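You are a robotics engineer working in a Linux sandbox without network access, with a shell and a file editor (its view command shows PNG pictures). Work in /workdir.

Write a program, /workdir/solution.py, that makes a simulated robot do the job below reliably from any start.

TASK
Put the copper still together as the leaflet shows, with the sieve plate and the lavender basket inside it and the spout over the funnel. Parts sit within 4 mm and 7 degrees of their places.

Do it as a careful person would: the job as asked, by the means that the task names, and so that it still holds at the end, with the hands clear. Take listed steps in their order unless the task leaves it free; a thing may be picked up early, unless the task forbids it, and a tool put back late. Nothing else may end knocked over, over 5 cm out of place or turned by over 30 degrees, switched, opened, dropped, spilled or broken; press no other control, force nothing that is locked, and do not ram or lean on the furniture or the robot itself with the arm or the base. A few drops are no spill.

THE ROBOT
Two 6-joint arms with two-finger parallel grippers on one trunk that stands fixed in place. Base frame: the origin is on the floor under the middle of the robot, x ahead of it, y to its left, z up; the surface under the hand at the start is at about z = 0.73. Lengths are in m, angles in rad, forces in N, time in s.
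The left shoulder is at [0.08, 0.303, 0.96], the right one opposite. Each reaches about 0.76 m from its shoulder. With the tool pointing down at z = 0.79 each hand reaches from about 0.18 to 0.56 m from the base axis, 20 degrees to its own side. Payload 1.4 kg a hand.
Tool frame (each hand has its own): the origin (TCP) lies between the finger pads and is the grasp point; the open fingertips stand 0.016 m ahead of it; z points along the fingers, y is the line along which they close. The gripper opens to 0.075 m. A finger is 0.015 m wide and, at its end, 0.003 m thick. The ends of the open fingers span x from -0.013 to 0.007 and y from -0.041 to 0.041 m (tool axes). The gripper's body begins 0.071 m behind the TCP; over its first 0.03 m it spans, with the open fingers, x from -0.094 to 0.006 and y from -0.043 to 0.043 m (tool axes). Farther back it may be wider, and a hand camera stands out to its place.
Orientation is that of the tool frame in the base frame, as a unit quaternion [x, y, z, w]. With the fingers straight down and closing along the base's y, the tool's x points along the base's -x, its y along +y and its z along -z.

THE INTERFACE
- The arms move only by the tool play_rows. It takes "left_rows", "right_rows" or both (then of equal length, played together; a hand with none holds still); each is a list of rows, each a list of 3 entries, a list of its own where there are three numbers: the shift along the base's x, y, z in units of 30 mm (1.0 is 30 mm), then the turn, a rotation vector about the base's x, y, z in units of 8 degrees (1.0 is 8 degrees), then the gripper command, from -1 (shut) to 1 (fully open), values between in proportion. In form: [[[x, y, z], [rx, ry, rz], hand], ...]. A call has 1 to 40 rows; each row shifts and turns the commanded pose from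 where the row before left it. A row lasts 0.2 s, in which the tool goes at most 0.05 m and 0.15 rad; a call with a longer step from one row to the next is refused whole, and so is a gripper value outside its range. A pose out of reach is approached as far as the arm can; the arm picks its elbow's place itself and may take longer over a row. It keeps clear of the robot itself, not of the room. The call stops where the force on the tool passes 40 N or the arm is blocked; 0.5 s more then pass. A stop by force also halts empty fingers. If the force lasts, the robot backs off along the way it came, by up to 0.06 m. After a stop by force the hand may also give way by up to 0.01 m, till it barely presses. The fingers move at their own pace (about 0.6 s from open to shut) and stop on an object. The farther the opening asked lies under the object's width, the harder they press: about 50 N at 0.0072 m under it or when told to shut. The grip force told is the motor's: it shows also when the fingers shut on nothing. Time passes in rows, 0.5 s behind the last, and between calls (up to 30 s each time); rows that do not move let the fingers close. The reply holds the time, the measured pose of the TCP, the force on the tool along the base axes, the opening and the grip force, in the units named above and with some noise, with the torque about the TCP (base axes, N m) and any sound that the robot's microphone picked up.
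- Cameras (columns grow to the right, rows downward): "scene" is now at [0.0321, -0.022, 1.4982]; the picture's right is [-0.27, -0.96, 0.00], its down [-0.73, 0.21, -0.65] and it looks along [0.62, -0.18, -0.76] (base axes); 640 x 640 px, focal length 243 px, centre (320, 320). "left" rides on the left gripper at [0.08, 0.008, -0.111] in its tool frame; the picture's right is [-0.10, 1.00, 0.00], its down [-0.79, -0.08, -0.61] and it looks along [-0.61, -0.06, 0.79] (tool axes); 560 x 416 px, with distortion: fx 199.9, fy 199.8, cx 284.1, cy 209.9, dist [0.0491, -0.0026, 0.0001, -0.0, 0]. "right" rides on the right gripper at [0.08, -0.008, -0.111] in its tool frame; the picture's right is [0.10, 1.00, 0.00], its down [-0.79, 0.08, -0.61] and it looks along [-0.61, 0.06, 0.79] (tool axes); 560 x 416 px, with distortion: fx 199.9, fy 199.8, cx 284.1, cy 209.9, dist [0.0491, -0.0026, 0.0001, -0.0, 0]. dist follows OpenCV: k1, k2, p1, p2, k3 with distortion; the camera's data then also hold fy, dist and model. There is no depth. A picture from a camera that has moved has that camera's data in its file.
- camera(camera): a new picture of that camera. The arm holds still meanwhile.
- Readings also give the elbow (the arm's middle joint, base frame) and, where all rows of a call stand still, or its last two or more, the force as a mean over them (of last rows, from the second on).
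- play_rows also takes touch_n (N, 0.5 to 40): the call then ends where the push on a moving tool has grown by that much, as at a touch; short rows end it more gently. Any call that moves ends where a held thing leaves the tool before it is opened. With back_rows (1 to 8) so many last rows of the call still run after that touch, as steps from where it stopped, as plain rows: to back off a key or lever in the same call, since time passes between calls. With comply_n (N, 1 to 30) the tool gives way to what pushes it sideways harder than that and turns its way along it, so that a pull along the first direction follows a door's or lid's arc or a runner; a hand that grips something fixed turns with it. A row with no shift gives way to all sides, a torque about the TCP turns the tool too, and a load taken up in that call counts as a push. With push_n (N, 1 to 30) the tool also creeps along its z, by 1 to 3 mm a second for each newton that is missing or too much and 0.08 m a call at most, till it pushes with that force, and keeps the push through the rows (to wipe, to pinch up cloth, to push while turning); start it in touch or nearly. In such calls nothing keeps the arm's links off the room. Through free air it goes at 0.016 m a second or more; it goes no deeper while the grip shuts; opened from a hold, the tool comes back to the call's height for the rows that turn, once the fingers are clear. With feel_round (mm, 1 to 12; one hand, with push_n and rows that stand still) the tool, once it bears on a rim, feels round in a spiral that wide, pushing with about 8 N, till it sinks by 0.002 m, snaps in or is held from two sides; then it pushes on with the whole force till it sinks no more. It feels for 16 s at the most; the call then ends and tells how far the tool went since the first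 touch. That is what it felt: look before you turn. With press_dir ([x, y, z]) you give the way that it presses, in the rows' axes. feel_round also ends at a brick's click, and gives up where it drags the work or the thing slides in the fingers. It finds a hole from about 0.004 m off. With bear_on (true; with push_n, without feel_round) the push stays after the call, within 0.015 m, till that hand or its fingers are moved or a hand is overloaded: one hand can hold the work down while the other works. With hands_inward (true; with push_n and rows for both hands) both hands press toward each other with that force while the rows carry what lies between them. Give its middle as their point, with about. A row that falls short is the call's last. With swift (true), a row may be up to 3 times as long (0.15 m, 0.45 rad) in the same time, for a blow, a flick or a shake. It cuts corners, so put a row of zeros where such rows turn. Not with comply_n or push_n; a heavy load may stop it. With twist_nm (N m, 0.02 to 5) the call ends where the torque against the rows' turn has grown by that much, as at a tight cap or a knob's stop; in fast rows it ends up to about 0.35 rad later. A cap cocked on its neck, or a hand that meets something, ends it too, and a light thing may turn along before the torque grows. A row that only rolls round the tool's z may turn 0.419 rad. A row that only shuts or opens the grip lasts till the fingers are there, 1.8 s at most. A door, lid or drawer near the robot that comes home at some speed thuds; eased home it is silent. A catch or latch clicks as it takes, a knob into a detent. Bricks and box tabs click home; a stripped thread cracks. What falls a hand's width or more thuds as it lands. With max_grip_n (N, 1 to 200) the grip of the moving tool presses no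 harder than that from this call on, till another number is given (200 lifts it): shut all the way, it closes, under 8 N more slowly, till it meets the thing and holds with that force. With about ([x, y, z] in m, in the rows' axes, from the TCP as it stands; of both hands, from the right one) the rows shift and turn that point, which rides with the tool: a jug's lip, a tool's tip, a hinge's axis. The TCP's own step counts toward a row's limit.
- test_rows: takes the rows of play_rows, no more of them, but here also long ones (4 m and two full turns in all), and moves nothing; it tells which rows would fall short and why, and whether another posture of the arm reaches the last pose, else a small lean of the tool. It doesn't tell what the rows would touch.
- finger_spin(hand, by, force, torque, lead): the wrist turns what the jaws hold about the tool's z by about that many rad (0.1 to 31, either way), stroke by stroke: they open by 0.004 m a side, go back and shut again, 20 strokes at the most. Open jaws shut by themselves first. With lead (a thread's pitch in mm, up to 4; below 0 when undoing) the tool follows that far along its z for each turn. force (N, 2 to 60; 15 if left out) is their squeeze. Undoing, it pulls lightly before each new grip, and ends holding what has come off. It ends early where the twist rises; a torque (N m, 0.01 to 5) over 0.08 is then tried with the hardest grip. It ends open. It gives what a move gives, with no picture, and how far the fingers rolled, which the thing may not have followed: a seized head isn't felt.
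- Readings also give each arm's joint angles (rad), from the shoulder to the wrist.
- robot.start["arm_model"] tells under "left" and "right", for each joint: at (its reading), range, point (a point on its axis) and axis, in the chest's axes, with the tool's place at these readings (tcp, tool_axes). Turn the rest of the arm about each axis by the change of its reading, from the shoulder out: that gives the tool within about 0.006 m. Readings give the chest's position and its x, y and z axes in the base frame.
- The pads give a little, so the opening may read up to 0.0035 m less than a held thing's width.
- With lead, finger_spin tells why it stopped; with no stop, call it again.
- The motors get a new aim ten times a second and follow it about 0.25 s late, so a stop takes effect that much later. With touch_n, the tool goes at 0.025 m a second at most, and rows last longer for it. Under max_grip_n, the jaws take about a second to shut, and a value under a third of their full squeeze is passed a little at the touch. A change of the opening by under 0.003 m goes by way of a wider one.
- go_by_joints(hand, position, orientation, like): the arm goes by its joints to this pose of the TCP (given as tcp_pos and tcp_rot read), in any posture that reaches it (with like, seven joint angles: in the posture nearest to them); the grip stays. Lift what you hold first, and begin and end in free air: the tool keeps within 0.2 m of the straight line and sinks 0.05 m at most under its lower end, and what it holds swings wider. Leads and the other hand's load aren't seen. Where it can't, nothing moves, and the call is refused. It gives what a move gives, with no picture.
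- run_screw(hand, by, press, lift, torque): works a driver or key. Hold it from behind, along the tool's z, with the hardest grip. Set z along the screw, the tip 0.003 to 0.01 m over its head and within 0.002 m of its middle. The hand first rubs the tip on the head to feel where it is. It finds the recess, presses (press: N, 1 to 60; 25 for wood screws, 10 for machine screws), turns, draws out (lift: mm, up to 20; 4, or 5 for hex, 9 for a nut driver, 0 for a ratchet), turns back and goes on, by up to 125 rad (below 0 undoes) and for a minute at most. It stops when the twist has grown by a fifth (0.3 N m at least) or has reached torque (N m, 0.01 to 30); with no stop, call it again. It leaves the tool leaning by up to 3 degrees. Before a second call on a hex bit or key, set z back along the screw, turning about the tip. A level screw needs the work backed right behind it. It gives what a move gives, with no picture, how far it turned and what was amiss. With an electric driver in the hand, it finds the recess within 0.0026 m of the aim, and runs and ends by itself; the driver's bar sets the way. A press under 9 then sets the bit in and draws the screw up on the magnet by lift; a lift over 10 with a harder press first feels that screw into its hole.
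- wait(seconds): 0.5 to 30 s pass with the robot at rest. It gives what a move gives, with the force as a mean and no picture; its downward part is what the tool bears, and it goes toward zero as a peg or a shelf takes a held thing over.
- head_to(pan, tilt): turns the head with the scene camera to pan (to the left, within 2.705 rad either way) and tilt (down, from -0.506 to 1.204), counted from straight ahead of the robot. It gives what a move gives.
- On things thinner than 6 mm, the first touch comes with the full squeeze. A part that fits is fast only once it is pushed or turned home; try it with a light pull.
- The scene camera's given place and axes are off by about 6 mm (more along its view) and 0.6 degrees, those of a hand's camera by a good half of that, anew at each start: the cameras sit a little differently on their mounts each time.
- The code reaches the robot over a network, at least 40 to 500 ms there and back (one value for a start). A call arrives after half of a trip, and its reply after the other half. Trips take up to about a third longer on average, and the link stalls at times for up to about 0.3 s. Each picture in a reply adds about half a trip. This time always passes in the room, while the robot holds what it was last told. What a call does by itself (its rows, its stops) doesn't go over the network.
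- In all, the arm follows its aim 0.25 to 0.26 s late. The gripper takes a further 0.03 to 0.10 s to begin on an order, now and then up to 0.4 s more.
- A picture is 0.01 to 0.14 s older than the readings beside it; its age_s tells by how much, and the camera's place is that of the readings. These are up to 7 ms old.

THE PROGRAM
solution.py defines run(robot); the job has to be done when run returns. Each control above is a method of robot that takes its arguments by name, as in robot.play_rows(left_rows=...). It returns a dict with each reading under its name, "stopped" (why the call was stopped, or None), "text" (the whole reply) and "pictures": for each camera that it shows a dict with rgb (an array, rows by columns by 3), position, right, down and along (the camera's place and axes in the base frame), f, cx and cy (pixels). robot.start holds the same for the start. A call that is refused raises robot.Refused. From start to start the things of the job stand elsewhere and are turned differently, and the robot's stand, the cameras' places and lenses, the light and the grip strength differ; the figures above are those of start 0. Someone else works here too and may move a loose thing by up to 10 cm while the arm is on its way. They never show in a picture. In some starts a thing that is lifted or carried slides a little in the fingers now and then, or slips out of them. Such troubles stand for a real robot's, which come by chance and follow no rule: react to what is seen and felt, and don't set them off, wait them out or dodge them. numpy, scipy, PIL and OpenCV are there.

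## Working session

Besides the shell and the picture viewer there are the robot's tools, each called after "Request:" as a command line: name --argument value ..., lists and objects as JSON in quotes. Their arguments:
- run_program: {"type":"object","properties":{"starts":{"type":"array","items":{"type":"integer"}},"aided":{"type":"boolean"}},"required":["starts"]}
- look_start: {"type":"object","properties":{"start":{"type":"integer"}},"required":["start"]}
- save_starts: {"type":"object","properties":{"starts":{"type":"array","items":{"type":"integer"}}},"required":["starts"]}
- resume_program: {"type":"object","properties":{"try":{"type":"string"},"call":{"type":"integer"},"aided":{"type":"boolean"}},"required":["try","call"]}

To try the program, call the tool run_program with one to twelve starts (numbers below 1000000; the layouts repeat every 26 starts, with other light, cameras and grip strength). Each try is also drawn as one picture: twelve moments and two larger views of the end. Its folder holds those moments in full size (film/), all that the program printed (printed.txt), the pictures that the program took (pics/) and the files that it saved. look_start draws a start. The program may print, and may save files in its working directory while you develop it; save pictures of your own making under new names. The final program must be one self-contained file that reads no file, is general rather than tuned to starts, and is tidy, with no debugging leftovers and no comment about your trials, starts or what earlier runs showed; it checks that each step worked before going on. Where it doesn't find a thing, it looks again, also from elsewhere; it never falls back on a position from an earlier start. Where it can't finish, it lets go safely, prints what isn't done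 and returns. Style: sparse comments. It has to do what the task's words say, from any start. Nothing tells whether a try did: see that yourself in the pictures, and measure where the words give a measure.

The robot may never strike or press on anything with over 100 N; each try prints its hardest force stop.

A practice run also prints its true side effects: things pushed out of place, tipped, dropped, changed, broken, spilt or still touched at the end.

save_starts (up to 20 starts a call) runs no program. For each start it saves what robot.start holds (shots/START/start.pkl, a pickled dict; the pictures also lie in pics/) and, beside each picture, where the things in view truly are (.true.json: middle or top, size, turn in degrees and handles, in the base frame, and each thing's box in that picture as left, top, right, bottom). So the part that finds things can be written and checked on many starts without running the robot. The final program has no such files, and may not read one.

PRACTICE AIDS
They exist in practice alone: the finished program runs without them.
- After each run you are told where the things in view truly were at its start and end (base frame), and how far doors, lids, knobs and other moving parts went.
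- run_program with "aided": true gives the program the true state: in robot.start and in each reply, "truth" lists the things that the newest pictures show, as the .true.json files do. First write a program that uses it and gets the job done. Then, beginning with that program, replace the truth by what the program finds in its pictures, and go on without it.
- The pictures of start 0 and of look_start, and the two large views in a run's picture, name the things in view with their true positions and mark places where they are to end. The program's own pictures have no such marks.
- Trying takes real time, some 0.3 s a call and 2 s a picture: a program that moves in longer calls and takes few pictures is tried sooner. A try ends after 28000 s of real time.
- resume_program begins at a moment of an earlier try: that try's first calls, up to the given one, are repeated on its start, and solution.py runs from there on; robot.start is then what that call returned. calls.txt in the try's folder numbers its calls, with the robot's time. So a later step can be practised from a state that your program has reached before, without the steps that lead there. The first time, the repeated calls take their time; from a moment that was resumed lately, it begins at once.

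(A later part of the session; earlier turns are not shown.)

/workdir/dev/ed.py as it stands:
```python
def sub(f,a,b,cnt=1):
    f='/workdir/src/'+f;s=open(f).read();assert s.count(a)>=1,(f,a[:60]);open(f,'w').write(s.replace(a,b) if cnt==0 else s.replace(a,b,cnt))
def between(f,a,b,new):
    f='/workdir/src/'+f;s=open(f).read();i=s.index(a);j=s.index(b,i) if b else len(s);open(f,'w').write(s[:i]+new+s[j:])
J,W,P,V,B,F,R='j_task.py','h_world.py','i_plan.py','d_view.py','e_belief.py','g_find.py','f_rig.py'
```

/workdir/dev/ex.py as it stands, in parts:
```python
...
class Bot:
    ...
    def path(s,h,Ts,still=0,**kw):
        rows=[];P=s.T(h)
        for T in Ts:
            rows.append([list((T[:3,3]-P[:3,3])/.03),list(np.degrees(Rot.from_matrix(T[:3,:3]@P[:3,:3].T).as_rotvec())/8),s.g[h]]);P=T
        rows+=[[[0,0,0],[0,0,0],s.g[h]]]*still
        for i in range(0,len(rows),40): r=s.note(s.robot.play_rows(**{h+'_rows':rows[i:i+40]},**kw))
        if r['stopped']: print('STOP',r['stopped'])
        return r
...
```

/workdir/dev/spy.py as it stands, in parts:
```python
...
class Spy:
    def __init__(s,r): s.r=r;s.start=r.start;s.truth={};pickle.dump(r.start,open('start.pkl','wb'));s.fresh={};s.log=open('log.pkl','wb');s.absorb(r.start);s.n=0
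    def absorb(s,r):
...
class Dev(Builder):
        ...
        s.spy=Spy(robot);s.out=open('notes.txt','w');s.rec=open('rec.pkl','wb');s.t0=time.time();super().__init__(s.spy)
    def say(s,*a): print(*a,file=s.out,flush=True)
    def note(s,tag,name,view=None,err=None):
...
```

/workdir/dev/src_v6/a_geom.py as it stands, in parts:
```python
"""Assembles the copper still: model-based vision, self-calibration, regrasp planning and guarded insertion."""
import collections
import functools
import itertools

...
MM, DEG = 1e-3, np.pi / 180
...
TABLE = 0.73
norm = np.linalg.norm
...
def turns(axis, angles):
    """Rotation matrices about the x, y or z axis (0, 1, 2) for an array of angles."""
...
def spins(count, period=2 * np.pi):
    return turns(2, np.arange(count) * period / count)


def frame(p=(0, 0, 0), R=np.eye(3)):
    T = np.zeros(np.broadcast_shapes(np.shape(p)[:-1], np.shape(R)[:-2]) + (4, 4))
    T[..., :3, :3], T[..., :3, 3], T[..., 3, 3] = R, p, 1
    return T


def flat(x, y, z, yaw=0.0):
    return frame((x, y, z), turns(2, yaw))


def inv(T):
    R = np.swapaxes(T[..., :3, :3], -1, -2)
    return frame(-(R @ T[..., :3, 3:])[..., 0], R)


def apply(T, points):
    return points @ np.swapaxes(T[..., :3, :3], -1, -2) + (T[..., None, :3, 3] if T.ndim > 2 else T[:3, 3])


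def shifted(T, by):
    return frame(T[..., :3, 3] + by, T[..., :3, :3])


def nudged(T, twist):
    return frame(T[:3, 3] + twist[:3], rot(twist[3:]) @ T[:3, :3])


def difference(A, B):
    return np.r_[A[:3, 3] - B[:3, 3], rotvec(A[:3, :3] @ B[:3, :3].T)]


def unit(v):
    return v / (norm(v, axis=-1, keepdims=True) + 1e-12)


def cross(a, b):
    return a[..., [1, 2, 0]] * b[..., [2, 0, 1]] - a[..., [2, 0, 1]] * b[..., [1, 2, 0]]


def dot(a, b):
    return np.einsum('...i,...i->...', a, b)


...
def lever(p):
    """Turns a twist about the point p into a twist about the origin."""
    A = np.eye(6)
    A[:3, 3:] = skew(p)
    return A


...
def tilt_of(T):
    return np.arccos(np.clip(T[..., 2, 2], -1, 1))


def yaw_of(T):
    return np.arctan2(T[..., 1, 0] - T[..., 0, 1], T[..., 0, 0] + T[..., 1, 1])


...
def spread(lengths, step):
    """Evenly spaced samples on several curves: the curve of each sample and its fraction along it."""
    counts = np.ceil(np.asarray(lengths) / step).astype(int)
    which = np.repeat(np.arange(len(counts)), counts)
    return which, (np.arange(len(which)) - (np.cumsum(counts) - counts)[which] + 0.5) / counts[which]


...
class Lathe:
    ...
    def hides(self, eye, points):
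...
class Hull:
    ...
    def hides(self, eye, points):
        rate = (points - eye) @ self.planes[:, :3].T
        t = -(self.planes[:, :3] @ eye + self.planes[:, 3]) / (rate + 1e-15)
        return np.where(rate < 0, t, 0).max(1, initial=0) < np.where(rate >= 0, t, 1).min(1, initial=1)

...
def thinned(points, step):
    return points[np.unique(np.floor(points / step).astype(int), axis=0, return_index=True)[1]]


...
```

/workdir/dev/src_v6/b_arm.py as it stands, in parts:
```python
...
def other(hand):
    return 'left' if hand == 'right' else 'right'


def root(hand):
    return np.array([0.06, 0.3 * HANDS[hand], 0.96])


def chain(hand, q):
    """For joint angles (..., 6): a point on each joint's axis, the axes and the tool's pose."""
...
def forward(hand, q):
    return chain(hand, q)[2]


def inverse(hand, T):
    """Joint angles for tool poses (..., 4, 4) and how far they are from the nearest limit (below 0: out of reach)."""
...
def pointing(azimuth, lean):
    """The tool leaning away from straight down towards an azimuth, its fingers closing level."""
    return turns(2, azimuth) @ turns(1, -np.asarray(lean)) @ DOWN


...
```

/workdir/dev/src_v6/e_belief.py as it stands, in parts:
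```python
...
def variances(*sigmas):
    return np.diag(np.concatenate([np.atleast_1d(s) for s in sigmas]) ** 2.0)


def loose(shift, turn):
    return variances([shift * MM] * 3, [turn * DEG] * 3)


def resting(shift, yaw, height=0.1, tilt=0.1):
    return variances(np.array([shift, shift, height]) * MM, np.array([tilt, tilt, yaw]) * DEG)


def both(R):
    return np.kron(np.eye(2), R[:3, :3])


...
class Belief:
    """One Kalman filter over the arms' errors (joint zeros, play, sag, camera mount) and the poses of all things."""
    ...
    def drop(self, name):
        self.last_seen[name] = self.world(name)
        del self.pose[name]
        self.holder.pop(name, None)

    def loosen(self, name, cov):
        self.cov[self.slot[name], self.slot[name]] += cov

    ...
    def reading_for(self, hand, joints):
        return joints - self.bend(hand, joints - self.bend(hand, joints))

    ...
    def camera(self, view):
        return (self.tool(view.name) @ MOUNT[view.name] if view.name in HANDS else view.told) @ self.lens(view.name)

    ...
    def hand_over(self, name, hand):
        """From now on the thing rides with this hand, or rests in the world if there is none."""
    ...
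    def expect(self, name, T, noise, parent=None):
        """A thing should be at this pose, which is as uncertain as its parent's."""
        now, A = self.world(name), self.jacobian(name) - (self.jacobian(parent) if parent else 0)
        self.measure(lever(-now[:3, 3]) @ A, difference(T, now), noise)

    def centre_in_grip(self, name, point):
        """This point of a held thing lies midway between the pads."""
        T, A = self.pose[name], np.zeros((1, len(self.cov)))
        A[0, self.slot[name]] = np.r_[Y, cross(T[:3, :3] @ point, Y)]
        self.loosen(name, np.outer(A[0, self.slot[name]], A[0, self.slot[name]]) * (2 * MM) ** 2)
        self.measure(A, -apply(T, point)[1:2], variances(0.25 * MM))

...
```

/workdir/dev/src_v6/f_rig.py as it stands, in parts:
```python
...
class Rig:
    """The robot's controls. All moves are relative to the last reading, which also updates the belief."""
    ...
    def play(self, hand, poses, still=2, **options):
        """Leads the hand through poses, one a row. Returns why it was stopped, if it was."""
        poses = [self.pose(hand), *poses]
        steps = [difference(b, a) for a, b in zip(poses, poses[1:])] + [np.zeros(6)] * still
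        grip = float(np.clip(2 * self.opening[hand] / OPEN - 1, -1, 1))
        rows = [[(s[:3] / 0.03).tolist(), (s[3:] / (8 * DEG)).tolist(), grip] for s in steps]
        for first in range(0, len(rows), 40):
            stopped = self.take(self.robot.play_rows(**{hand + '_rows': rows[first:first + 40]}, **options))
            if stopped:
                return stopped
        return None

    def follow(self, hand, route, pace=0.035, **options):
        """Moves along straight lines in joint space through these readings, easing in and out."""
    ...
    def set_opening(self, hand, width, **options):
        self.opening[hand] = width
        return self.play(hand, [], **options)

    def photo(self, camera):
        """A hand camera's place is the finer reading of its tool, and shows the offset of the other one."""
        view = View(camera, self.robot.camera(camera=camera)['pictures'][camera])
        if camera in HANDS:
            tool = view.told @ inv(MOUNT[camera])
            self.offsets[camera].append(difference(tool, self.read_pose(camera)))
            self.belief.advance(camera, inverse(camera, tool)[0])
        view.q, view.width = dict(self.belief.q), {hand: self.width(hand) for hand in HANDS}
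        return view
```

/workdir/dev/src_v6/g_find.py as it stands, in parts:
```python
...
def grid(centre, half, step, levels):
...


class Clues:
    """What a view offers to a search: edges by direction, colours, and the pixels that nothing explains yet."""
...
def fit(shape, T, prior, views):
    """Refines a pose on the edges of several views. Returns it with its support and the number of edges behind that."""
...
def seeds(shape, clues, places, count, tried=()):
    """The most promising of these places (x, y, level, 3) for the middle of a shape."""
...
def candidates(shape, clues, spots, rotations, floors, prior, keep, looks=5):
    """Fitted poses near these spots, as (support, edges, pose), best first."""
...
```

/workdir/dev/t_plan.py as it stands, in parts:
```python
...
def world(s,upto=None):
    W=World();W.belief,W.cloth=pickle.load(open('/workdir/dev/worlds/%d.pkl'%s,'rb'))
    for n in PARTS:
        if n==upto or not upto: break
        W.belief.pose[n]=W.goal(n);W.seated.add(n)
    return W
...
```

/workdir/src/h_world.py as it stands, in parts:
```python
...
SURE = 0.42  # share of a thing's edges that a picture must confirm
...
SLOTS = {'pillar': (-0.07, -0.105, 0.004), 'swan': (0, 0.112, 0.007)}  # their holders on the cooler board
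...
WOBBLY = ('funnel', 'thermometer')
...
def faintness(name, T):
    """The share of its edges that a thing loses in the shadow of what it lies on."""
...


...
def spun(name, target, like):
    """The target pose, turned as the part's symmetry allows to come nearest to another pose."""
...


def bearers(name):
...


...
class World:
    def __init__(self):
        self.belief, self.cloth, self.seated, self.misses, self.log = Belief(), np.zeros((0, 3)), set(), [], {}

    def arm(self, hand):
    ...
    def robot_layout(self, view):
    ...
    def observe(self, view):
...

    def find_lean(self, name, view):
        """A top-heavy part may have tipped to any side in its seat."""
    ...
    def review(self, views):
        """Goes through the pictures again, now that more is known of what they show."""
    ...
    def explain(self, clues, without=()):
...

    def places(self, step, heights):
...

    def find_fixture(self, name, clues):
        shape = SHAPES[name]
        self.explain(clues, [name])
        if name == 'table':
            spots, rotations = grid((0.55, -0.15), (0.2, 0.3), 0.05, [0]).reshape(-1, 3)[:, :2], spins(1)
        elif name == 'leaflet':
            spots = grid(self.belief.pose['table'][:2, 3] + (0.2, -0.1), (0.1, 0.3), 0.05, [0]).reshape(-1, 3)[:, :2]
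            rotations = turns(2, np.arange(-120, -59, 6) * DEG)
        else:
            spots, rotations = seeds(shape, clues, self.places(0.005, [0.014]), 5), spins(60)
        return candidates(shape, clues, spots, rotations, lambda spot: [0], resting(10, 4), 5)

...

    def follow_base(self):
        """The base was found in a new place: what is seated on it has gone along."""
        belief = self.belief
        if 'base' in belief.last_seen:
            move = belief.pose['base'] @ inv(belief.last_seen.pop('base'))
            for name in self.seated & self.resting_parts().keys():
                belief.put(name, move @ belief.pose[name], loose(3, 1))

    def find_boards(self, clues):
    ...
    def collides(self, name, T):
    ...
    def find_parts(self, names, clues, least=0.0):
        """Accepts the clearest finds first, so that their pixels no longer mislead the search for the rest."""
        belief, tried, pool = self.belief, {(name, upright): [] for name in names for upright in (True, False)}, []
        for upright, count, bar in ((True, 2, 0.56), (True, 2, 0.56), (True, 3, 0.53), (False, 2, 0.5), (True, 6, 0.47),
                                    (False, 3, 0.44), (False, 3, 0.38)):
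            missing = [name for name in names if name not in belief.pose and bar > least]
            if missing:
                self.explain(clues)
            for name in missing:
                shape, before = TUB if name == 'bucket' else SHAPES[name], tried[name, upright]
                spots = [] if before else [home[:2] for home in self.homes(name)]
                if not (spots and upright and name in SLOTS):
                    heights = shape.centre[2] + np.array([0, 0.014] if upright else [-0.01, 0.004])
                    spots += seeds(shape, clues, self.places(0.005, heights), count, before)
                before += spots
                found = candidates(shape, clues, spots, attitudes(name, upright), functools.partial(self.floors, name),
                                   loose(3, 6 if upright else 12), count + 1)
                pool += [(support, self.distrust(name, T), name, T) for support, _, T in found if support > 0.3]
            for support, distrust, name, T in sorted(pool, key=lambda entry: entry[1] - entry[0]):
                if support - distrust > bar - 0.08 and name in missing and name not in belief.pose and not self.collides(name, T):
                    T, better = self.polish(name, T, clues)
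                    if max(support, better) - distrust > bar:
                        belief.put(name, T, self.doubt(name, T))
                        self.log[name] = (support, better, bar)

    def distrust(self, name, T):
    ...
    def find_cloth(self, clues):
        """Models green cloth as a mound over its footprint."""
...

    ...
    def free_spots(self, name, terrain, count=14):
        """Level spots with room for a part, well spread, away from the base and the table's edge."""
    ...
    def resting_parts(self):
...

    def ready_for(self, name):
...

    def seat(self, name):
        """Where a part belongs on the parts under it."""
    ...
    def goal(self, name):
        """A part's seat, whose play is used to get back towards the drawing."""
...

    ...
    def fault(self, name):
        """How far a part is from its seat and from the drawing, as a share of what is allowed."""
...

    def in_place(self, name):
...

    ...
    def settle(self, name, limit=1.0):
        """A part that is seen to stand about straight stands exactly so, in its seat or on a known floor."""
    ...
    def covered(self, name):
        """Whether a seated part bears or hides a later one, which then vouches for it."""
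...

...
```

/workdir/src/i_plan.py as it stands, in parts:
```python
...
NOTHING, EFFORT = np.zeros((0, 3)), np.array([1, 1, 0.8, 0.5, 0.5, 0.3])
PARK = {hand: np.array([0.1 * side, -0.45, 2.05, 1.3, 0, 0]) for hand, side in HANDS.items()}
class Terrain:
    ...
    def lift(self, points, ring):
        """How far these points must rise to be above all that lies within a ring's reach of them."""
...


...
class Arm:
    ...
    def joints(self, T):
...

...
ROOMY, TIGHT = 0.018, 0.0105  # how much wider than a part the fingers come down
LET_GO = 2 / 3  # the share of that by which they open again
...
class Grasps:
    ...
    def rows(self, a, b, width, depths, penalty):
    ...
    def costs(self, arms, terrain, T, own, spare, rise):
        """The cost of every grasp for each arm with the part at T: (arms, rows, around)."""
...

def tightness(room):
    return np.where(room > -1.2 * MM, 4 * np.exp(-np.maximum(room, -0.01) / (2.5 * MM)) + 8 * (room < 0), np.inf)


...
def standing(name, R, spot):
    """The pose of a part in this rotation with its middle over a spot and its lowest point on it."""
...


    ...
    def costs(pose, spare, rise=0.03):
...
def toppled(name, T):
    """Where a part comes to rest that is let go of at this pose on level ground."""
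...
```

```bash
cd /workdir; cat > src/j_task.py <<'E'


# ---------------------------------------------------------------- the job

SQUEEZE = {'flask': 16, 'funnel': 16, 'basket': 16, 'thermometer': 16, 'pillar': 40}
TIPS = {'stove': -4, 'bucket': -4, 'swan': 0}  # degrees by which a part leans as it is drawn in; sockets lean back
HIGH = TABLE + 0.095  # above every loose part, wherever it may have got to
DANGLE = 0.03  # how much lower than believed a part may hang once it has shifted in the fingers
PATIENCE = 14


class Setback(Exception):
    """A step did not work out; the state of things must be looked at anew."""


def slide_spread(tool, down, turn, astray=0.3):
    """How a held thing may have moved between the pads, as a twist in the tool's frame."""
    cov = variances(np.array([astray, 0.2, astray]) * MM, np.array([0.5, turn, 0.5]) * DEG)
    gravity = tool[2, :3] * (1, 0, 1)
    cov[:3, :3] += np.outer(gravity, gravity) * (down * MM) ** 2
    return cov


class Builder:
    def __init__(self, robot):
        self.world = World()
        self.belief = self.world.belief
        self.rig = Rig(robot, self.belief)
        self.parked, self.doubted, self.tries, self.checked = set(), set(), collections.Counter(), False
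        self.origin, self.spare, self.gripped, self.clearness, self.unsure = None, ROOMY, 0.0, 0.0, False
        self.trace = []  #dev

    # Moving

    def held(self, hand):
        return next((name for name, holder in self.belief.holder.items() if holder == hand), None)

    def load(self, hand):
        name = self.held(hand)
        if not name:
            return NOTHING
        cloud = apply(self.belief.pose[name], thinned(SHAPES[name].cloud, 7 * MM))
        return np.vstack([cloud, cloud - DANGLE * self.belief.tool(hand)[2, :3]]) if self.unsure else cloud

    def span(self, hand):
        return self.rig.width(hand) if self.held(hand) else self.rig.opening[hand]

    def guard(self, hand, stopped):
        name = self.held(hand)
        if name and self.rig.width(hand) < 3 * MM:
            self.belief.drop(name)
            raise Setback(f'the {name} slipped out of the fingers')
        if stopped:
            raise Setback(f'the {hand} arm was stopped: {stopped}')

    def travel(self, hand, q, floor=TABLE):
        self.park(other(hand))
        belief, arm = self.belief, self.world.arm(hand)
        route = arm.route(self.world.terrain(floor=floor), belief.joints(hand), q, self.span(hand), self.load(hand))
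        if route is None and floor > TABLE:
            self.travel(hand, q)
        elif route is None:
            raise Setback(f'no clear way for the {hand} arm')
        else:
            self.parked.discard(hand)
            self.guard(hand, self.rig.follow(hand, [belief.reading_for(hand, q) for q in route]))

    def park(self, hand):
        if hand not in self.parked:
            self.travel(hand, PARK[hand], HIGH)
            self.parked.add(hand)

    def glide(self, hand, T):
        """A short straight move of the real tool to a pose."""
        start, q = self.rig.pose(hand), self.belief.reading_for(hand, self.world.arm(hand).joints(T)[0])
        twist = difference(forward(hand, q), start)
        shares = np.linspace(0, 1, int(max(norm(twist[:3]) / 0.012, norm(twist[3:]) / 0.06) + 2.8))[1:]
        self.guard(hand, self.rig.play(hand, [nudged(start, twist * s * (2 - s)) for s in shares]))

    def hover(self, hand, T):
        return self.world.arm(hand).hover(self.world.terrain(), T, self.span(hand), self.load(hand))

    def joints_over(self, hand, T):
        return self.world.arm(hand).joints(self.hover(hand, T))[0]

    def rise(self, hand):
        self.glide(hand, self.hover(hand, self.belief.tool(hand)))

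    def height(self, hand, T, point):
        return (apply(self.belief.tool(hand), point) - apply(T, point))[2]

    def steer(self, hand, T, point, sink, gain=0.6):
        """One step down that takes out a share of the error by which a point of the tool misses its place at T."""
        now = self.belief.tool(hand) @ frame(point)
        twist = difference(T @ frame(point), now) * gain * (1, 1, 0, 0.4, 0.4, 0.4) - sink * np.eye(6)[2]
        self.glide(hand, nudged(now, twist) @ frame(-point))

    def approach(self, hand, T, point, low, high):
        """Sinks steadily to a height over T. With the joints' friction, a hand that turns back jumps sideways."""
        for _ in range(14):
            height = self.height(hand, T, point)
            if low < height < high:
                break
            step = 0.7 * (height - max(low, high - 3 * MM))
            self.steer(hand, T, point, np.clip(step, 1.5 * MM, max(4 * MM, step / 2)) if step > 0 else step - MM)

    def press(self, hand, T, point, mouth, push=0.0):
        """Sinks in short steps until the load bears on something. Returns its height over T and the force."""
        free, stalls, gap = self.rig.push(hand) - push, 0, self.height(hand, T, point)
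        for _ in range(30):
            push, down = self.rig.push(hand) - free, gap < 2 * MM
            if gap < -6 * MM or push > (1.3 if down else 2.5) or stalls > (1 if down else 2):
                break
            sink = 8 * MM if 0.012 < gap < mouth - 5 * MM and push < 1 and not stalls else 3.5 * MM
            self.steer(hand, T, point, sink, 0.6 if gap > mouth - 2 * MM else 0.15)
            gap, before = self.height(hand, T, point), gap
            stalls = stalls + 1 if before - gap < 1.2 * MM else 0
            self.trace.append('%.1f/%.1f' % (gap * 1e3, self.rig.push(hand) - free))  #dev
            if before - gap > 2.5 * MM and self.rig.push(hand) - free < 0.8:
                free += 0.4 * (self.rig.push(hand) - free)
        return gap, self.rig.push(hand) - free

    def draw_in(self, hand, T, point, way, push):
        """Draws a load lightly along the rim that bears it till it drops in, and sets it straight. Returns the force."""
        free, start = self.rig.push(hand) - push, self.belief.tool(hand) @ frame(point)
        rim = self.height(hand, T, point)
        for step in range(1, 9):
            if self.height(hand, T, point) < max(rim - 2.2 * MM, 2.5 * MM):
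                break
            sink = np.clip(1.5 - (self.rig.push(hand) - free), -2, 2) * MM
            self.steer(hand, shifted(start, 1.2 * MM * step * way) @ frame(-point), point, sink, 0.8)
            self.trace.append('>%.1f/%.1f' % (self.height(hand, T, point) * 1e3, self.rig.push(hand) - free))  #dev
        self.glide(hand, frame(apply(self.belief.tool(hand), point) - MM * Z, T[:3, :3]) @ frame(-point))
        self.trace.append('|%.1f/%.1f' % (self.height(hand, T, point) * 1e3, self.rig.push(hand) - free))  #dev
        return self.rig.push(hand) - free

    # Looking

    def look(self, camera):
        view, world = self.rig.photo(camera), self.world
        world.observe(view)
        for name, (support, edges) in view.seen.items():
            if name in ('base', *world.resting_parts()) and edges > 30 and support < 0.26 and not world.covered(name):
                self.doubted.add(name)
        return view

    def overview(self):
        """Finds the table and the large things on it with the head's camera. Returns its last picture."""
        world, known = self.world, self.belief.pose
        for pan, tilt in ((-0.2, 1.0), (0.1, 0.9), (-0.5, 0.9), (-0.2, 0.95)):
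            self.rig.turn_head(pan, tilt)
            view = self.rig.photo('scene')
            view.fixed = view.blockers = world.robot_layout(view)
            clues = [Clues(view)]
            if world.find_fixtures(clues):
                break
        if 'table' not in known:
            raise Setback('the table was not found')
        world.find_boards(clues)
        world.find_cloth(clues)
        return view

    def sweep(self, hand):
        """Pictures from well above this hand's side of the table."""
        front, left = self.belief.pose['table'][:2, 3] + (-0.35, 0.53)
        columns = {'left': (left - 0.14, max(left - 0.4, 0)), 'right': (min(left - 0.66, -0.1), max(left - 0.92, -0.6))}
        views = []
        for y, order in zip(columns[hand], (1, -1)):
            for ahead, lean in ((0.1, 0), (0.17, 20), (0.27, 30))[::order]:
                x = max(front + ahead, 0.25 + ahead / 4)
                azimuth = np.arctan2(y - root(hand)[1], x - root(hand)[0]) / 2
                q, margin = inverse(hand, frame((x, y, TABLE + 0.19), pointing(azimuth, lean * DEG)))
                if margin > 0.03 and not self.rig.follow(hand, [q], 0.04):
                    views.append(self.rig.photo(hand))
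        self.rig.follow(hand, [PARK[hand]], 0.04)
        return views

    def survey(self):
        world = self.world
        for hand in HANDS:
            self.rig.follow(hand, [PARK[hand]])
            self.parked.add(hand)
        views = [self.overview(), *self.sweep('left'), *self.sweep('right'), self.rig.photo('scene')]
        world.review(views)
        world.review(views)
        clues = [Clues(view) for view in views]
        world.find_fixtures(clues)
        world.find_boards(clues)
        world.review(views)
        world.find_cloth(clues)
        world.find_parts(list(PARTS), clues)
        world.review(views)
        for name in world.resting_parts():
            world.settle(name)

    def vantage(self, hand, point, near, earlier):
        """Joint angles for a clear picture of a point from well above the loose parts, unlike the earlier ones."""
        arm, terrain = self.world.arm(hand), self.world.terrain(floor=HIGH)
        azimuth, lean, back = np.mgrid[0:360:15, -20:61:20, 70:200:30].reshape(3, -1)
        tools = frame(point, pointing(azimuth * DEG, lean * DEG)) @ frame(np.outer(back * MM, -Z))
        q, margin = arm.joints(tools)
        eyes = (tools @ MOUNT[hand])[:, :3, 3]
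        sight, cost = unit(eyes - point), norm((q - near) * EFFORT, axis=1) + back / 100
        for before in (unit(view.pose[:3, 3] - point) for view in earlier):
            cost += 3 * np.maximum(sight @ before, 0) ** 4 + 2 * (unit(sight[:, :2]) @ unit(before[:2])) ** 4
        good = np.flatnonzero(margin > 0.1)
        good = good[arm.room(terrain, q[good], self.span(hand), self.load(hand)) > 0.012]
        others = [(SHAPES[name], inv(T)) for name, T in self.world.resting_parts().items()
                  if norm(apply(T, SHAPES[name].centre) - point) > 0.02]
        for k in good[np.argsort(cost[good])[:40]]:
            spots = point + 0.015 * sight[k] + 0.012 * spins(4)[:, 0]
            cost[k] += 5 * max((shape.hides(apply(T, eyes[k]), apply(T, spots)).mean() for shape, T in others), default=0)
        return q[good[cost[good].argmin()]] if len(good) else None

    def view_of(self, point, earlier, hand=None, near=None):
        """One more picture of a point, by the given hand or the nearer one."""
        first = hand or next(iter(HANDS.keys() - self.parked), 'left' if point[1] > 0 else 'right')
        for hand in (first, other(first)):
            q = self.vantage(hand, point, self.belief.joints(hand) if near is None else near, earlier)
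            if q is not None:
                self.travel(hand, q, HIGH)
                return self.look(hand)
        return self.view_from_head()

    def view_from_head(self):
        for hand in HANDS:
            self.park(hand)
        return self.look('scene')

    def inspect(self, name, views=(), needed=2, hand=None, near=None):
        """Confirms from different sides where a resting thing is, or else counts it as lost."""
        world, belief, views = self.world, self.belief, list(views)
        expected = belief.pose[name]
        point = apply(expected, SHAPES[name].centre * (1, 1, 1.4))
        while len(views) < 3:
            views.append(self.view_of(point, views, hand, near))
            self.note('inspect', name, views[-1])  #dev
            support, edges = np.array([view.seen.get(name, (0, 0)) for view in views]).T
            bar = (0.5 if len(views) < 3 else SURE) - faintness(name, expected)
            if len(views) >= needed and edges.max() > 22 and support @ edges > bar * edges.sum():
                break
            near = None
        else:
            world.misses.append((name, expected))
            belief.drop(name)
            self.note('LOST', name)  #dev
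        self.doubted.discard(name)
        if name in world.resting_parts():
            world.settle(name, 1.1 if name in world.seated else min(0.6 + 0.1 * self.tries[name], 1.1))
            self.note('fault %.2f' % world.fault(name) if world.ready_for(name) else 'fault -', name)  #dev

    def find(self, names, views, least):
        """Returns the things that these pictures do not show."""
        clues = [Clues(view) for view in views]
        if 'base' in names and self.world.find_fixtures(clues, ['base']):
            self.world.follow_base()
        self.world.find_parts([name for name in names if name in PARTS], clues, least)
        self.note('found %s' % {n: np.round(self.world.log.get(n, 0), 2).tolist() for n in names if n in self.belief.pose}, names[0])  #dev
        return [name for name in names if name not in self.belief.pose]

    def search(self, names):
        """Looks for lost things: where they were last, then all over the table, each time from other places."""
        world, belief = self.world, self.belief
        rng, views = np.random.default_rng(max(self.tries[name] for name in names)), []
        for name in [name for name in names if name in belief.last_seen][:2]:
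            centre, around = apply(belief.last_seen[name], SHAPES[name].centre), []
            points = [np.r_[centre[:2] + rng.normal(size=2) * 0.01, TABLE + 0.03]] * 3
            if name in PARTS and world.ready_for(name) and norm((world.seat(name)[:3, 3] - centre)[:2]) < 0.03:
                points = [apply(world.seat(name), SHAPES[name].centre)] * 2 + points[:2]
            for point in points:
                around.append(self.view_of(point, around))
                self.note('search', name, around[-1])  #dev
            views += around
        names = self.find(names, views, 0.45) if views else names
        if not names:
            return
        for ahead, aside in itertools.product((-0.2, 0), (0.36, 0.12, -0.12, -0.36)):
            x, y = belief.pose['table'][:2, 3] + (ahead, aside * (1 if ahead else -1)) + rng.normal(size=2) * 0.03
            point = np.array([np.clip(x, 0.28, 0.62), y, TABLE + 0.04])
            views.append(self.view_of(point, views[-1:], 'left' if y > 0 else 'right'))
        names = self.find(names, views + [self.view_from_head()], 0)
        if names:
            raise Setback('not found: ' + ', '.join(names))

    # Handling

    def slide(self, name, *spread):
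        A = lever(-self.belief.pose[name][:3, 3])
        self.belief.loosen(name, A @ slide_spread(self.belief.tool(self.belief.holder[name]), *spread) @ A.T)

    def refit_load(self, name, view, support):
        """Searches for the held part between the pads. Tells whether it was found to have slid."""
        belief, shape, options = self.belief, SHAPES[name], []
        tool, before = belief.tool(view.name), belief.world(name)
        view.blockers = [entry for entry in view.blockers if entry[0] != name]
        slides = itertools.product((0, 4, 8, 13, 19), (0, -7, 7, -15, 15, -25, 25, -38, 38))
        for down, turn in [*slides, (-6, 0), (-13, 0), (-20, 0)]:
            T = tool @ frame(-down * MM * unit(tool[2, :3] * (1, 0, 1)), turns(1, turn * DEG)) @ belief.pose[name]
            A = lever(tool[:3, 3] - apply(T, shape.centre)) @ both(tool)
            T, better, _ = fit(shape, T, A @ slide_spread(tool, 3, 5, 0.7) @ A.T, [view])
            options.append((better - 0.15 * norm(difference(T, before)), T))
        merit, T = max(options, key=lambda option: option[0])
        self.note('slide? %.2f -> %.2f %s' % (support, merit, np.round(difference(T, before) * ([1e3] * 3 + [1 / DEG] * 3), 1)), name)  #dev
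        if merit < max(support + 0.04, 0.4):
            return False
        belief.pose[name] = inv(tool) @ T
        self.slide(name, 2, 3, 1)
        return True

    def look_at_load(self, name, *spread):
        hand = self.belief.holder[name]
        self.slide(name, *spread)
        view = self.look(hand)
        support, edges = view.seen.get(name, (0, 0))
        if edges > 30 and support < max(self.clearness - 0.1, 0.5) and self.refit_load(name, view, support):
            support, edges = self.look(hand).seen.get(name, (0, 0))
        self.clearness = support
        regripped = abs(self.rig.width(hand) - self.gripped) > 3 * MM
        self.unsure = edges > 35 and support < 0.36 or regripped and support < 0.55

    def pick(self, name, grasp, plan):
        belief, rig, hand = self.belief, self.rig, plan.hand
        self.travel(hand, self.joints_over(hand, belief.pose[name] @ grasp))
        for height in (6 * MM, 0):
            self.clearness, edges = self.look(hand).seen.get(name, (0, 0))
            self.note('hover' if height else 'at grasp', name, self.last_view, difference(belief.tool(hand), belief.pose[name] @ grasp))  #dev
            if edges > 30 and self.clearness < 0.36 - faintness(name, belief.pose[name]):
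                self.doubted.add(name)
                raise Setback(f'the {name} is not where it was')
            if height:
                self.glide(hand, shifted(belief.pose[name] @ grasp, 0.016 * Z))
            self.approach(hand, belief.pose[name] @ grasp, 0 * Z, -0.8 * MM, height + 2 * MM)
        self.doubted.discard(name)
        rig.set_opening(hand, 0, still=6, max_grip_n=SQUEEZE.get(name, 28))
        self.origin, self.gripped, self.unsure = belief.pose[name], rig.width(hand), False
        self.note('shut %.1f of %.1f' % (rig.width(hand) * 1e3, plan.width * 1e3), name, None, difference(belief.tool(hand), belief.pose[name] @ grasp))  #dev
        if abs(self.gripped - plan.width + MM) > 3.5 * MM:
            rig.set_opening(hand, min(plan.width + plan.spare, OPEN), still=4)
            self.doubted.add(name)
            raise Setback(f'the {name} was not properly in the fingers')
        belief.hand_over(name, hand)
        self.world.seated.discard(name)
        self.slide(name, 0.3, 1, 0.4)
        for point in plan.axis:
            belief.centre_in_grip(name, point)
        if PARTS[name].ways == 4:
            belief.centre_in_grip(name, plan.axis[0] + 0.03 * np.rint(cross(Z, grasp[:3, 1])))
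        self.rise(hand)
        self.look_at_load(name, 1.2, 1.2)
        self.note('lifted', name, self.last_view)  #dev

    def best_release(self, name, targets):
        """The one of these poses, or of their likes by symmetry, at which the held part is best let go of."""
        belief, hand = self.belief, self.belief.holder[name]
        arm, terrain = self.world.arm(hand), self.world.terrain()
        poses = (np.array(targets)[:, None] @ frame(R=spins(PARTS[name].ways or 48))).reshape(-1, 4, 4)
        tools = poses @ inv(belief.pose[name])
        rise = terrain.lift(apply(poses[0], SHAPES[name].cloud), 3) + 0.02
        q, margin = arm.joints(shifted(tools[None], np.array([1.5 * MM * Z, rise * Z])[:, None]))
        q, margin = q[0], margin.min(0)
        cost = strain(q, margin.clip(0)) + 2 * tools[:, 2, 2] + 6 * tools[:, 2, 1] ** 2
        good = np.flatnonzero((margin > 0.02) & (tools[:, 2, 2] < 0.2))
        good = good[np.argsort(cost[good])[:400]]
        opening = min(self.span(hand) + LET_GO * self.spare, OPEN)
        cost = cost[good] + tightness(arm.room(terrain, q[good], opening) + 1.5 * MM)
        return poses[good[cost.argmin()]] if np.isfinite(cost).any() else None

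    def put(self, name, target, final):
        """Lowers the held part into its seat, its holder or on to a free spot, and lets go once it is down."""
        world, belief, hand = self.world, self.belief, self.belief.holder[name]
        in_holder = name == 'swan' and tilt_of(target) < 0.2 and not self.unsure
        parent = PARTS[name].parent if final else 'cooler board' if in_holder else None
        planned, mouth = target @ inv(belief.pose[name]), world.terrain().lift(apply(target, SHAPES[name].cloud), 2)
        foot = 0.028 * Z * (name == 'swan') if parent else SHAPES[name].centre
        on_parent = inv(belief.pose[parent]) @ target if parent else None

        def place():
            pose = world.goal(name) if final else belief.pose[parent] @ on_parent if parent else target
            return spun(name, pose, planned @ belief.pose[name])

        def aim(way=0 * Z):
            """The tool's pose with the part down, or tipped and set back to be drawn in some way; and the part's foot."""
            point = apply(belief.pose[name], foot)
            twist = np.r_[-3 * MM * way, TIPS.get(name, 4) * DEG * cross(Z, way)]
            return nudged(place() @ inv(belief.pose[name]) @ frame(point), twist) @ frame(-point), point

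        def check(*spread):
            self.look_at_load(name, *spread)
            self.note({1.2: 'over', 0.2: 'near'}[spread[0]], name, self.last_view, difference(belief.tool(hand) @ frame(aim()[1]), aim()[0] @ frame(aim()[1])))  #dev
            if final and self.doubted & set(bearers(name)):
                raise Setback(f'the seat of the {name} has moved')
            if parent and self.unsure:
                raise Setback(f'the {name} has shifted in the fingers')

        self.travel(hand, self.joints_over(hand, aim()[0]))
        check(1.2, 0.8)
        if norm(difference(aim()[0], planned) * (1, 1, 1, 0.06, 0.06, 0.06)) > 0.012:
            raise Setback(f'the {name} has slid in the fingers')
        mouth += DANGLE * self.unsure
        square = PARTS[name].ways == 4
        sight = unit((aim()[0][:3, :3] @ (aim()[1] - MOUNT[hand][:3, 3])) * (1, 1, 0))
        ways = turns(2, np.array([45, 225, 135, 315, 45] if square else [0, 180, 45, 225, 135]) * DEG) @ sight
        for way in [*ways, 0 * Z] if parent and square else [0 * Z, *ways]:
            self.glide(hand, shifted(aim(way)[0], (mouth + 0.02) * Z))
            self.approach(hand, *aim(way), mouth + 0.014, mouth + 0.03)
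            for height in (0.011, 4 * MM) if parent else (5 * MM,):
                check(0.2, 0.3, 0.1)
                self.approach(hand, *aim(way), -1, mouth + height)
            self.note('aligned', name, None, difference(belief.tool(hand) @ frame(aim()[1]), aim(way)[0] @ frame(aim()[1])))  #dev
            self.trace = []  #dev
            gap, push = self.press(hand, *aim(way), mouth)
            if way.any():
                gap, push = self.press(hand, *aim(), mouth, self.draw_in(hand, *aim(), way, push))
            self.note('pressed gap %.1f of %.1f %s' % (gap * 1e3, mouth * 1e3, ' '.join(self.trace)), name)  #dev
            if not parent or self.is_down(name, bearers(name) if final else [parent], place, gap, mouth, way.any()):
                self.guard(hand, self.rig.play(hand, [shifted(self.rig.pose(hand), np.clip(push - 0.3, 0, 4) * MM * Z)]))
                self.let_go(name, place(), parent)
                return True
        self.rise(hand)
        return False

    def is_down(self, name, supports, place, gap, mouth, dragged):
        """Learns from the height at which the held part came to bear, and tells whether it is down in its place."""
        belief, deep = self.belief, -4.5 * MM < gap < 3.3 * MM
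        for bearer in supports:
            belief.loosen(bearer, resting(0.6, 1, 0.2, 0.6) if bearer in PARTS else resting(0.5, 0.3))
        self.slide(name, 0.8, 1.5 if dragged else 0.8, 0.3 if gap < 3 * MM else 1)
        if gap > 3 * MM and abs(gap - mouth) < 4.5 * MM:
            belief.expect(name, shifted(belief.world(name), (mouth - gap) * Z), resting(99, 99, 1, 99), supports[0])
        if deep:
            belief.expect(name, place(), resting(1.5, 99, 1, 99), supports[0])
        if gap < 5 * MM:
            self.look_at_load(name, 0, 0, 0)
            self.note('down', name, self.last_view, difference(belief.world(name), place()))  #dev
        off = difference(belief.world(name), place())
        return deep and abs(off[2]) < 3.3 * MM and norm(off[:2]) < 5 * MM and norm(off[3:]) < 10 * DEG

    def release_width(self, hand):
        """Shares the room between the inside and the outside of the fingers, which would wedge in a neck."""
        terrain, tool, width = self.world.terrain(), self.belief.tool(hand), self.rig.width(hand)

        def room(opening):
            fingers = np.vstack([shape.cloud + Y * side * opening / 2 for side, shape in FINGERS.items()])
            return min(terrain.room(apply(tool, fingers)).min() + 1.5 * MM, (opening - width - MM) / 2)

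        return max(np.minimum(width + np.array([6.5, 8, 10, 13, 17, 22]) * MM, OPEN), key=room)

    def let_go(self, name, place, parent):
        belief, hand = self.belief, self.belief.holder[name]
        opening = self.release_width(hand)
        belief.hand_over(name, None)
        if not parent:
            belief.put(name, toppled(name, belief.pose[name]), resting(3, 3, 3, 1))
        belief.loosen(name, loose(2, 5))
        if parent:
            belief.expect(name, place, resting(1, 99, 0.5, 5) if name in WOBBLY else resting(1.5, 99, 0.7, 2.5), parent)
        self.rig.set_opening(hand, opening, still=5)
        self.rise(hand)
        view = self.rig.photo(hand)
        if name in WOBBLY:
            self.world.find_lean(name, view)
        self.world.observe(view)
        self.note('left', name, view)  #dev
        self.inspect(name, [view], 3 if name in WOBBLY else 2, hand)

    def put_aside(self, name, planned=()):
        world, origin = self.world, self.origin
        terrain, present = world.terrain(), self.belief.world(name)[:3, :3]
        from_holder = name in SLOTS and tilt_of(origin) < 0.2
        back = [origin] * int(origin[2, 3] < TABLE + 0.04 and not from_holder and not world.collides(name, origin))
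        as_it_is = [standing(name, R @ present, spot) for spot in world.free_spots(name, terrain) for R in spins(12)]
        stopovers = ([way[0] for way in batch] for batch in world.stopovers(name, origin, terrain))
        for targets in [as_it_is] if self.unsure else itertools.chain([planned, back], stopovers, [as_it_is]):
            target = self.best_release(name, targets) if targets else None
            if target is not None and self.put(name, target, False):
                return
        raise Setback(f'nowhere to put the {name}')

    def take(self, name, plan):
        """Takes a part as planned, if it is still where the plan has it."""
        belief, before = self.belief, self.belief.pose[name]
        grasp, upright, was_in_place = inv(before) @ plan.grasp, tilt_of(before) < 3 * DEG, self.world.in_place(name)
        self.note('plan %s c%.1f%s lean %.0f %.0f %s' % (plan.hand, plan.cost, 'T' * (plan.spare < ROOMY), 180 - tilt_of(plan.grasp) / DEG, 180 - tilt_of(plan.target @ grasp) / DEG, plan.final or 'relay t%.0f' % (tilt_of(plan.target) / DEG)), name)  #dev
        self.spare, self.rig.opening[plan.hand] = plan.spare, min(plan.width + plan.spare, OPEN)
        belief.loosen(name, resting(1.5, 3) if upright else loose(2, 4))
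        self.inspect(name, needed=1 if upright else 2, hand=plan.hand, near=self.joints_over(plan.hand, plan.grasp))
        if name in belief.pose and (was_in_place or not self.world.in_place(name)):
            belief.pose[name] = spun(name, belief.pose[name], before)
            if norm(difference(belief.pose[name] @ grasp, plan.grasp) * (1, 1, 1, 0.05, 0.05, 0.05)) < 0.008:
                self.pick(name, grasp, plan)

    def carry(self, name, shunned=None):
        """Brings a part to its seat or a step nearer to it, or else away from a point that it is to shun."""
        world, belief, wanted, planned = self.world, self.belief, shunned is None, []
        self.tries[name] += 1
        if name not in belief.holder:
            plan = world.plan(name, wanted, shunned, 2 * max(self.tries[name] - 3, 0))
            crowder = world.crowder(name) if plan is None and wanted and self.tries[name] > 1 else None
            if plan:
                self.take(name, plan)
                planned = [] if plan.final else [plan.target]
            elif crowder:
                self.carry(crowder, belief.pose[name][:3, 3])
            else:
                self.doubted.add(name)
                raise Setback(f'no way to take the {name}')
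        if name in belief.holder:
            target = self.best_release(name, [world.goal(name)]) if wanted and not planned and not self.unsure else None
            if target is None or not self.put(name, target, True):
                self.put_aside(name, planned)

    def back_off(self):
        for hand in HANDS.keys() - self.parked:
            arm = self.world.arm(hand)
            if not self.held(hand) and self.rig.opening[hand] == 0:
                self.rig.set_opening(hand, 0.03)
            if arm.room(self.world.terrain(), self.belief.joints(hand), self.span(hand), self.load(hand)) < 0.01:
                with contextlib.suppress(Setback):
                    self.rise(hand)

    # The whole job

    def left_to_do(self):
        return [name for name in PARTS if not self.world.in_place(name)]

    def look_over(self):
        views = []
        for name in ('boiler', 'bucket', 'swan'):
            views.append(self.view_of(apply(self.belief.pose[name], SHAPES[name].centre), views[-1:]))
            self.note('final', name, views[-1])  #dev
        self.doubted.update(WOBBLY)
        self.checked = True

    def advance(self):
        """Does the next thing that is due."""
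        world, belief = self.world, self.belief
        self.doubted &= belief.pose.keys() - belief.holder.keys()
        lost = [name for name in ('base', *PARTS) if name not in belief.pose]
        if self.doubted and 'base' not in lost:
            name = min(self.doubted, key=['base', *PARTS].index)
            self.tries[name, 'doubts'] += 1
            belief.loosen(name, resting(2, 1) if name == 'base' else loose(1.5, 3))
            self.inspect(name)
        elif lost:
            self.tries.update(lost)
            self.search(lost)
        elif not self.left_to_do():
            self.look_over()
        else:
            due, self.checked = self.left_to_do()[0], False
            blocker = world.blocker(due)
            name = next(iter(belief.holder), blocker or due)
            self.carry(name, None if name == due and not blocker else belief.world(due)[:3, 3])

    def attempt(self, step, *arguments):
        try:
            step(*arguments)
        except Setback as setback:
            print('Setback:', setback)
            self.note('SETBACK %s' % setback, 'base')  #dev
            self.tries['setbacks'] += 0.3
            self.back_off()

    def clear_hands(self):
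        """Puts down what is still held, if all else fails straight below the hand, and parks the arms."""
        for hand in HANDS:
            for _ in range(3):
                if self.held(hand):
                    self.attempt(self.put_aside, self.held(hand))
            if self.held(hand):
                self.rig.play(hand, shifted(self.rig.pose(hand), np.outer(np.arange(1, 36), -0.01 * Z)), touch_n=5)
                self.belief.hand_over(self.held(hand), None)
                self.rig.set_opening(hand, min(self.rig.width(hand) + ROOMY, OPEN), still=5)
                self.back_off()
        for hand in [*HANDS] * 2:
            self.attempt(self.park, hand)

    def build(self):
        self.attempt(self.survey)
        while 'table' in self.belief.pose and max(self.tries.values(), default=0) < PATIENCE:
            if self.checked and not self.doubted and not self.left_to_do():
                break
            self.attempt(self.advance)
        self.clear_hands()
        print('Not done, these are not in place: ' + ', '.join(self.left_to_do()) if self.left_to_do()
              else 'The still is assembled.')


def run(robot):
    Builder(robot).build()
E
cat > /tmp/e3.py <<'E'
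import sys; sys.path.insert(0,'/workdir/dev')
from ed import *
sub('a_geom.py',"import collections\n","import collections\nimport contextlib\n")
sub(R,"""            stopped = self.take(self.robot.play_rows(**{hand + '_rows': rows[first:first + 40]}, **options))
""","""            try:
                stopped = self.take(self.robot.play_rows(**{hand + '_rows': rows[first:first + 40]}, **options))
            except self.robot.Refused as refusal:
                stopped = f'refused ({refusal})'
""")
sub(R,"""    def photo(self""","""    def turn_head(self, pan, tilt):
        self.take(self.robot.head_to(pan=pan, tilt=tilt))

    def photo(self""")
between(W,"    def find_fixture(self","    def follow_base(self",'''    def find_fixtures(self, clues, names=('table', 'base', 'leaflet')):
        """Finds those of these large things that are not known yet, and tells whether all are known now."""
        belief = self.belief
        for name in [name for name in names if name not in belief.pose]:
            self.explain(clues)
            if name == 'table':
                spots, rotations = grid((0.55, -0.15), (0.2, 0.3), 0.05, [0]).reshape(-1, 3)[:, :2], spins(1)
            elif 'table' not in belief.pose:
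                break
            elif name == 'leaflet':
                spots = grid(belief.pose['table'][:2, 3] + (0.2, -0.1), (0.1, 0.3), 0.05, [0]).reshape(-1, 3)[:, :2]
                rotations = turns(2, np.arange(-120, -59, 6) * DEG)
            else:
                spots, rotations = seeds(SHAPES[name], clues, self.places(0.005, [0.014]), 5), spins(60)
            found = candidates(SHAPES[name], clues, spots, rotations, lambda spot: [0], resting(10, 4), 5)
            if found and found[0][0] > (SURE if name != 'table' else 0.2):
                belief.put(name, flat(*found[0][2][:2, 3], TABLE, yaw_of(found[0][2])), resting(15, 3))
        return all(name in belief.pose for name in names)

''')
sub(W,"""        self.belief, self.cloth, self.seated, self.misses, self.log = Belief(), np.zeros((0, 3)), set(), [], {}
""","""        self.belief, self.cloth, self.seated, self.misses = Belief(), np.zeros((0, 3)), set(), []
        self.log = {}  #dev
""")
sub(W,"self.log[name] = (support, better, bar)\n","self.log[name] = (support, better, bar)  #dev\n")
sub(P,"""            costs[k, row[good], column[good]] = own[row[good], column[good]] + tightness(room) \\
                + 3 * np.exp(-margin[good] / 0.15) + 0.15 * dot(q[0, good, 4:], q[0, good, 4:])
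""","""            which = row[good], column[good]
            costs[k][which] = own[which] + tightness(room) + strain(q[0, good], margin[good])
""")
sub(P,"""def tightness(room):""","""def strain(q, margin):
    return 3 * np.exp(-margin / 0.15) + 0.15 * dot(q[:, 4:], q[:, 4:])


def tightness(room):""")
E
python /tmp/e3.py; cd dev; python - <<'E'
s=open('spy.py').read()
s=s.replace("    def say(s,*a)","    def look(s,c): s.last_view=super().look(c);return s.last_view\n    def say(s,*a)")
s=s.replace("s.r=r;s.start=r.start;","s.r=r;s.Refused=r.Refused;s.start=r.start;")
open('spy.py','w').write(s)
E
cat > mk.py <<'E'
"""joins src into one file without the practice hooks"""
import glob,sys
t=''.join(open(f).read() for f in sorted(glob.glob('/workdir/src/*.py')))
t=''.join(l for l in t.splitlines(True) if not l.rstrip().endswith('#dev'))
open(sys.argv[1],'w').write(t)
L=t.splitlines();print(len(L),'lines;',sum(len(l)>120 for l in L),'over 120')
E
python mk.py /tmp/final.py; python -m pyflakes /tmp/final.py 2>&1 | head; awk 'length>120{print FILENAME": "FNR": "length}' /tmp/final.py | wc -l; grep -n "place_fixture\|find_fixture(" *.py ../src/*.py | cut -c1-100
```

```text
2470 lines; 35 over 120
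python3.13: No module named pyflakes
35
t_big.py:7:    for n in ('table','base','leaflet'): W.place_fixture(n,[c])
```

```bash
cd /workdir; grep -n '.\{121,\}' src/*.py | grep -v '#dev$'
```

```text
src/a_geom.py:151:        self.colour = np.array(list(itertools.accumulate(profile[:-1], lambda c, p: p[2] if p[2:] else c, initial=0))[1:])
src/a_geom.py:322:        hulls = [ConvexHull(np.vstack([c, c - 0.1 * MM * Z]) if isinstance(p, Mark) else c) for p, c in zip(pieces, clouds)]
src/b_arm.py:73:    axes = np.array([[-0.0973 * side, 0.9953, 0], [-0.7877, -0.0769 * side, -0.6113], [-0.6084, -0.0597 * side, 0.7914]])
src/c_shapes.py:38:                 Lathe([(0, 0, COPPER), (23.6, 0), (24.9, 1.2), (24.9, 3), (24, 4), (24, 42), (18, 42), (18, 3), (4.3, 3),
src/c_shapes.py:69:                  Lathe([(16.3, 16, BRASS), (25.3, 16), (25.3, 20), (23.7, 22), (16.3, 22), (16.3, 16.01)], at=(-85, 0, 0)),
src/d_view.py:147:        self.found = offsets[1:-1][best] + 0.25 * np.clip((after - before) / (2 * middle - before - after + 1e-6), -2, 2)
src/e_belief.py:55:            self.correct(-sum(self.cov[:, self.slot[name]] @ (self.start[name] / np.diag(priors[name])) for name in priors))
src/f_rig.py:57:        run = np.r_[0, np.cumsum(np.maximum(norm(np.diff(poses[:, :3, 3], axis=0), axis=1) / pace, turn / (3.3 * pace)))]
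src/f_rig.py:60:        return self.play(hand, poses[np.searchsorted(run, marks / marks[-1] * run[-1]).clip(0, len(run) - 1)], **options)
src/g_find.py:105:        share = inside * (clue.free[y, x] | (clue.green[y, x] & (not unexplained))) * 0.3 / norm(places - clue.view.pose[:3, 3], axis=-1)
src/g_find.py:145:            T, support, weight = fit(shape, T, prior, [c.view for c in best_views(clues, apply(T, shape.centre), looks)])
src/h_world.py:162:        return sum(fit(SHAPES[name], T, resting(4, 3, 2), [c.view for c in best_views(clues, T[:3, 3] + 0.04 * Z, 5)])[1]
src/h_world.py:184:        if any(SHAPES[n].pieces[0].distance(apply(inv(pose[n]) @ T, SHAPES[name].centre)) < 2 * MM for n in FLOORS if n in pose):
src/h_world.py:208:        """A fallen swan neck nearly fits when slid along its bow or sunk into its shadow, so several starts are tried."""
src/h_world.py:238:                if support - distrust > bar - 0.08 and name in missing and name not in belief.pose and not self.collides(name, T):
src/h_world.py:254:        depth = cv2.distanceTransform(cv2.morphologyEx(green.astype(np.uint8), cv2.MORPH_OPEN, np.ones((5, 5))), cv2.DIST_L2, 3)
src/h_world.py:263:        slabs = [(rectangle(-0.03, 0, 0.11, 0.09), 2), (rectangle(0.35, y - 0.62, 0.55, 0.05), 2), (rectangle(0.45, y + 0.7, 0.45, 0.05), 0.95)]
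src/h_world.py:279:        merit = terrain.room(spots + 0.035 * Z + (TABLE + 0.016 - spots[:, 2:]) * Z) - 0.05 * norm(spots[:, :2] - (0.38, -0.05), axis=1)
src/h_world.py:296:            on_table = norm(apply(T, 0.06 * X) - self.belief.pose['table'][:3, 3], np.inf) < 0.5 and apply(T, 0.06 * X)[0] > self.belief.pose['table'][0, 3] - 0.32
src/h_world.py:314:                yield [way(release, rest, R, spot) for release, rest, yaws in group for spot in some for R in spins(yaws)]
src/h_world.py:397:        return name in self.seated and any(self.in_place(n) for n in PARTS if name in bearers(n) or HIDDEN_BY.get(name) == n)
src/i_plan.py:21:            inside = cv2.fillConvexPoly(np.zeros(self.size, np.uint8), ((outline - self.low) / CELL).astype(np.int32)[:, ::-1], 1)
src/i_plan.py:27:            heights = cv2.dilate(heights, cv2.getStructuringElement(cv2.MORPH_RECT if k % 2 else cv2.MORPH_CROSS, (3, 3)))
src/i_plan.py:40:        beyond = np.maximum(np.maximum(points[..., 0] - front, abs(points[..., 1]) - side), np.maximum(z - top, under - z))
src/i_plan.py:53:    tip = np.vstack([corners, *np.linspace(corners[1:4:2], corners[5::2], 9)[1:-1], thinned(cloud[cloud[:, 2] > -0.012], 9 * MM)])
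src/i_plan.py:136:        return self.route(terrain, start, goal, width, load, wanted / 2) if wanted > 0.01 and terrain.floor == TABLE else None
src/i_plan.py:153:        grips = [(grip, 0) for grip in PARTS[name].grips] + [(grip, 3) for grip in MAKESHIFT_GRIPS.get(name, []) * makeshift]
src/i_plan.py:166:            near = apply(inv(poses if self.ways == 1 else poses[:1]), cloud[norm(cloud - poses[0, :3, 3], axis=1) < 0.07])
src/i_plan.py:169:            cost = penalty + 2.5 * max(1 - contact / 0.014, 0) + 3 * (depth > 0.011) + np.where(pinched, np.inf, 0 * around)
src/i_plan.py:214:                low, high = (self.room(terrain, arm.hand, shifted(tools[good], up * Z), row[good], [spare]) for up in (0.015, 0.04))
src/i_plan.py:255:        return Carry(cost, arms[k].hand, T @ grasps.poses[row, a], grasps.axis[row], grasps.width[row], spare, target, final)
src/j_task.py:124:        """Draws a load lightly along the rim that bears it till it drops in, and sets it straight. Returns the force."""
src/j_task.py:212:            cost[k] += 5 * max((shape.hides(apply(T, eyes[k]), apply(T, spots)).mean() for shape, T in others), default=0)
src/j_task.py:382:            """The tool's pose with the part down, or tipped and set back to be drawn in some way; and the part's foot."""
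src/j_task.py:416:                self.guard(hand, self.rig.play(hand, [shifted(self.rig.pose(hand), np.clip(push - 0.3, 0, 4) * MM * Z)]))
```

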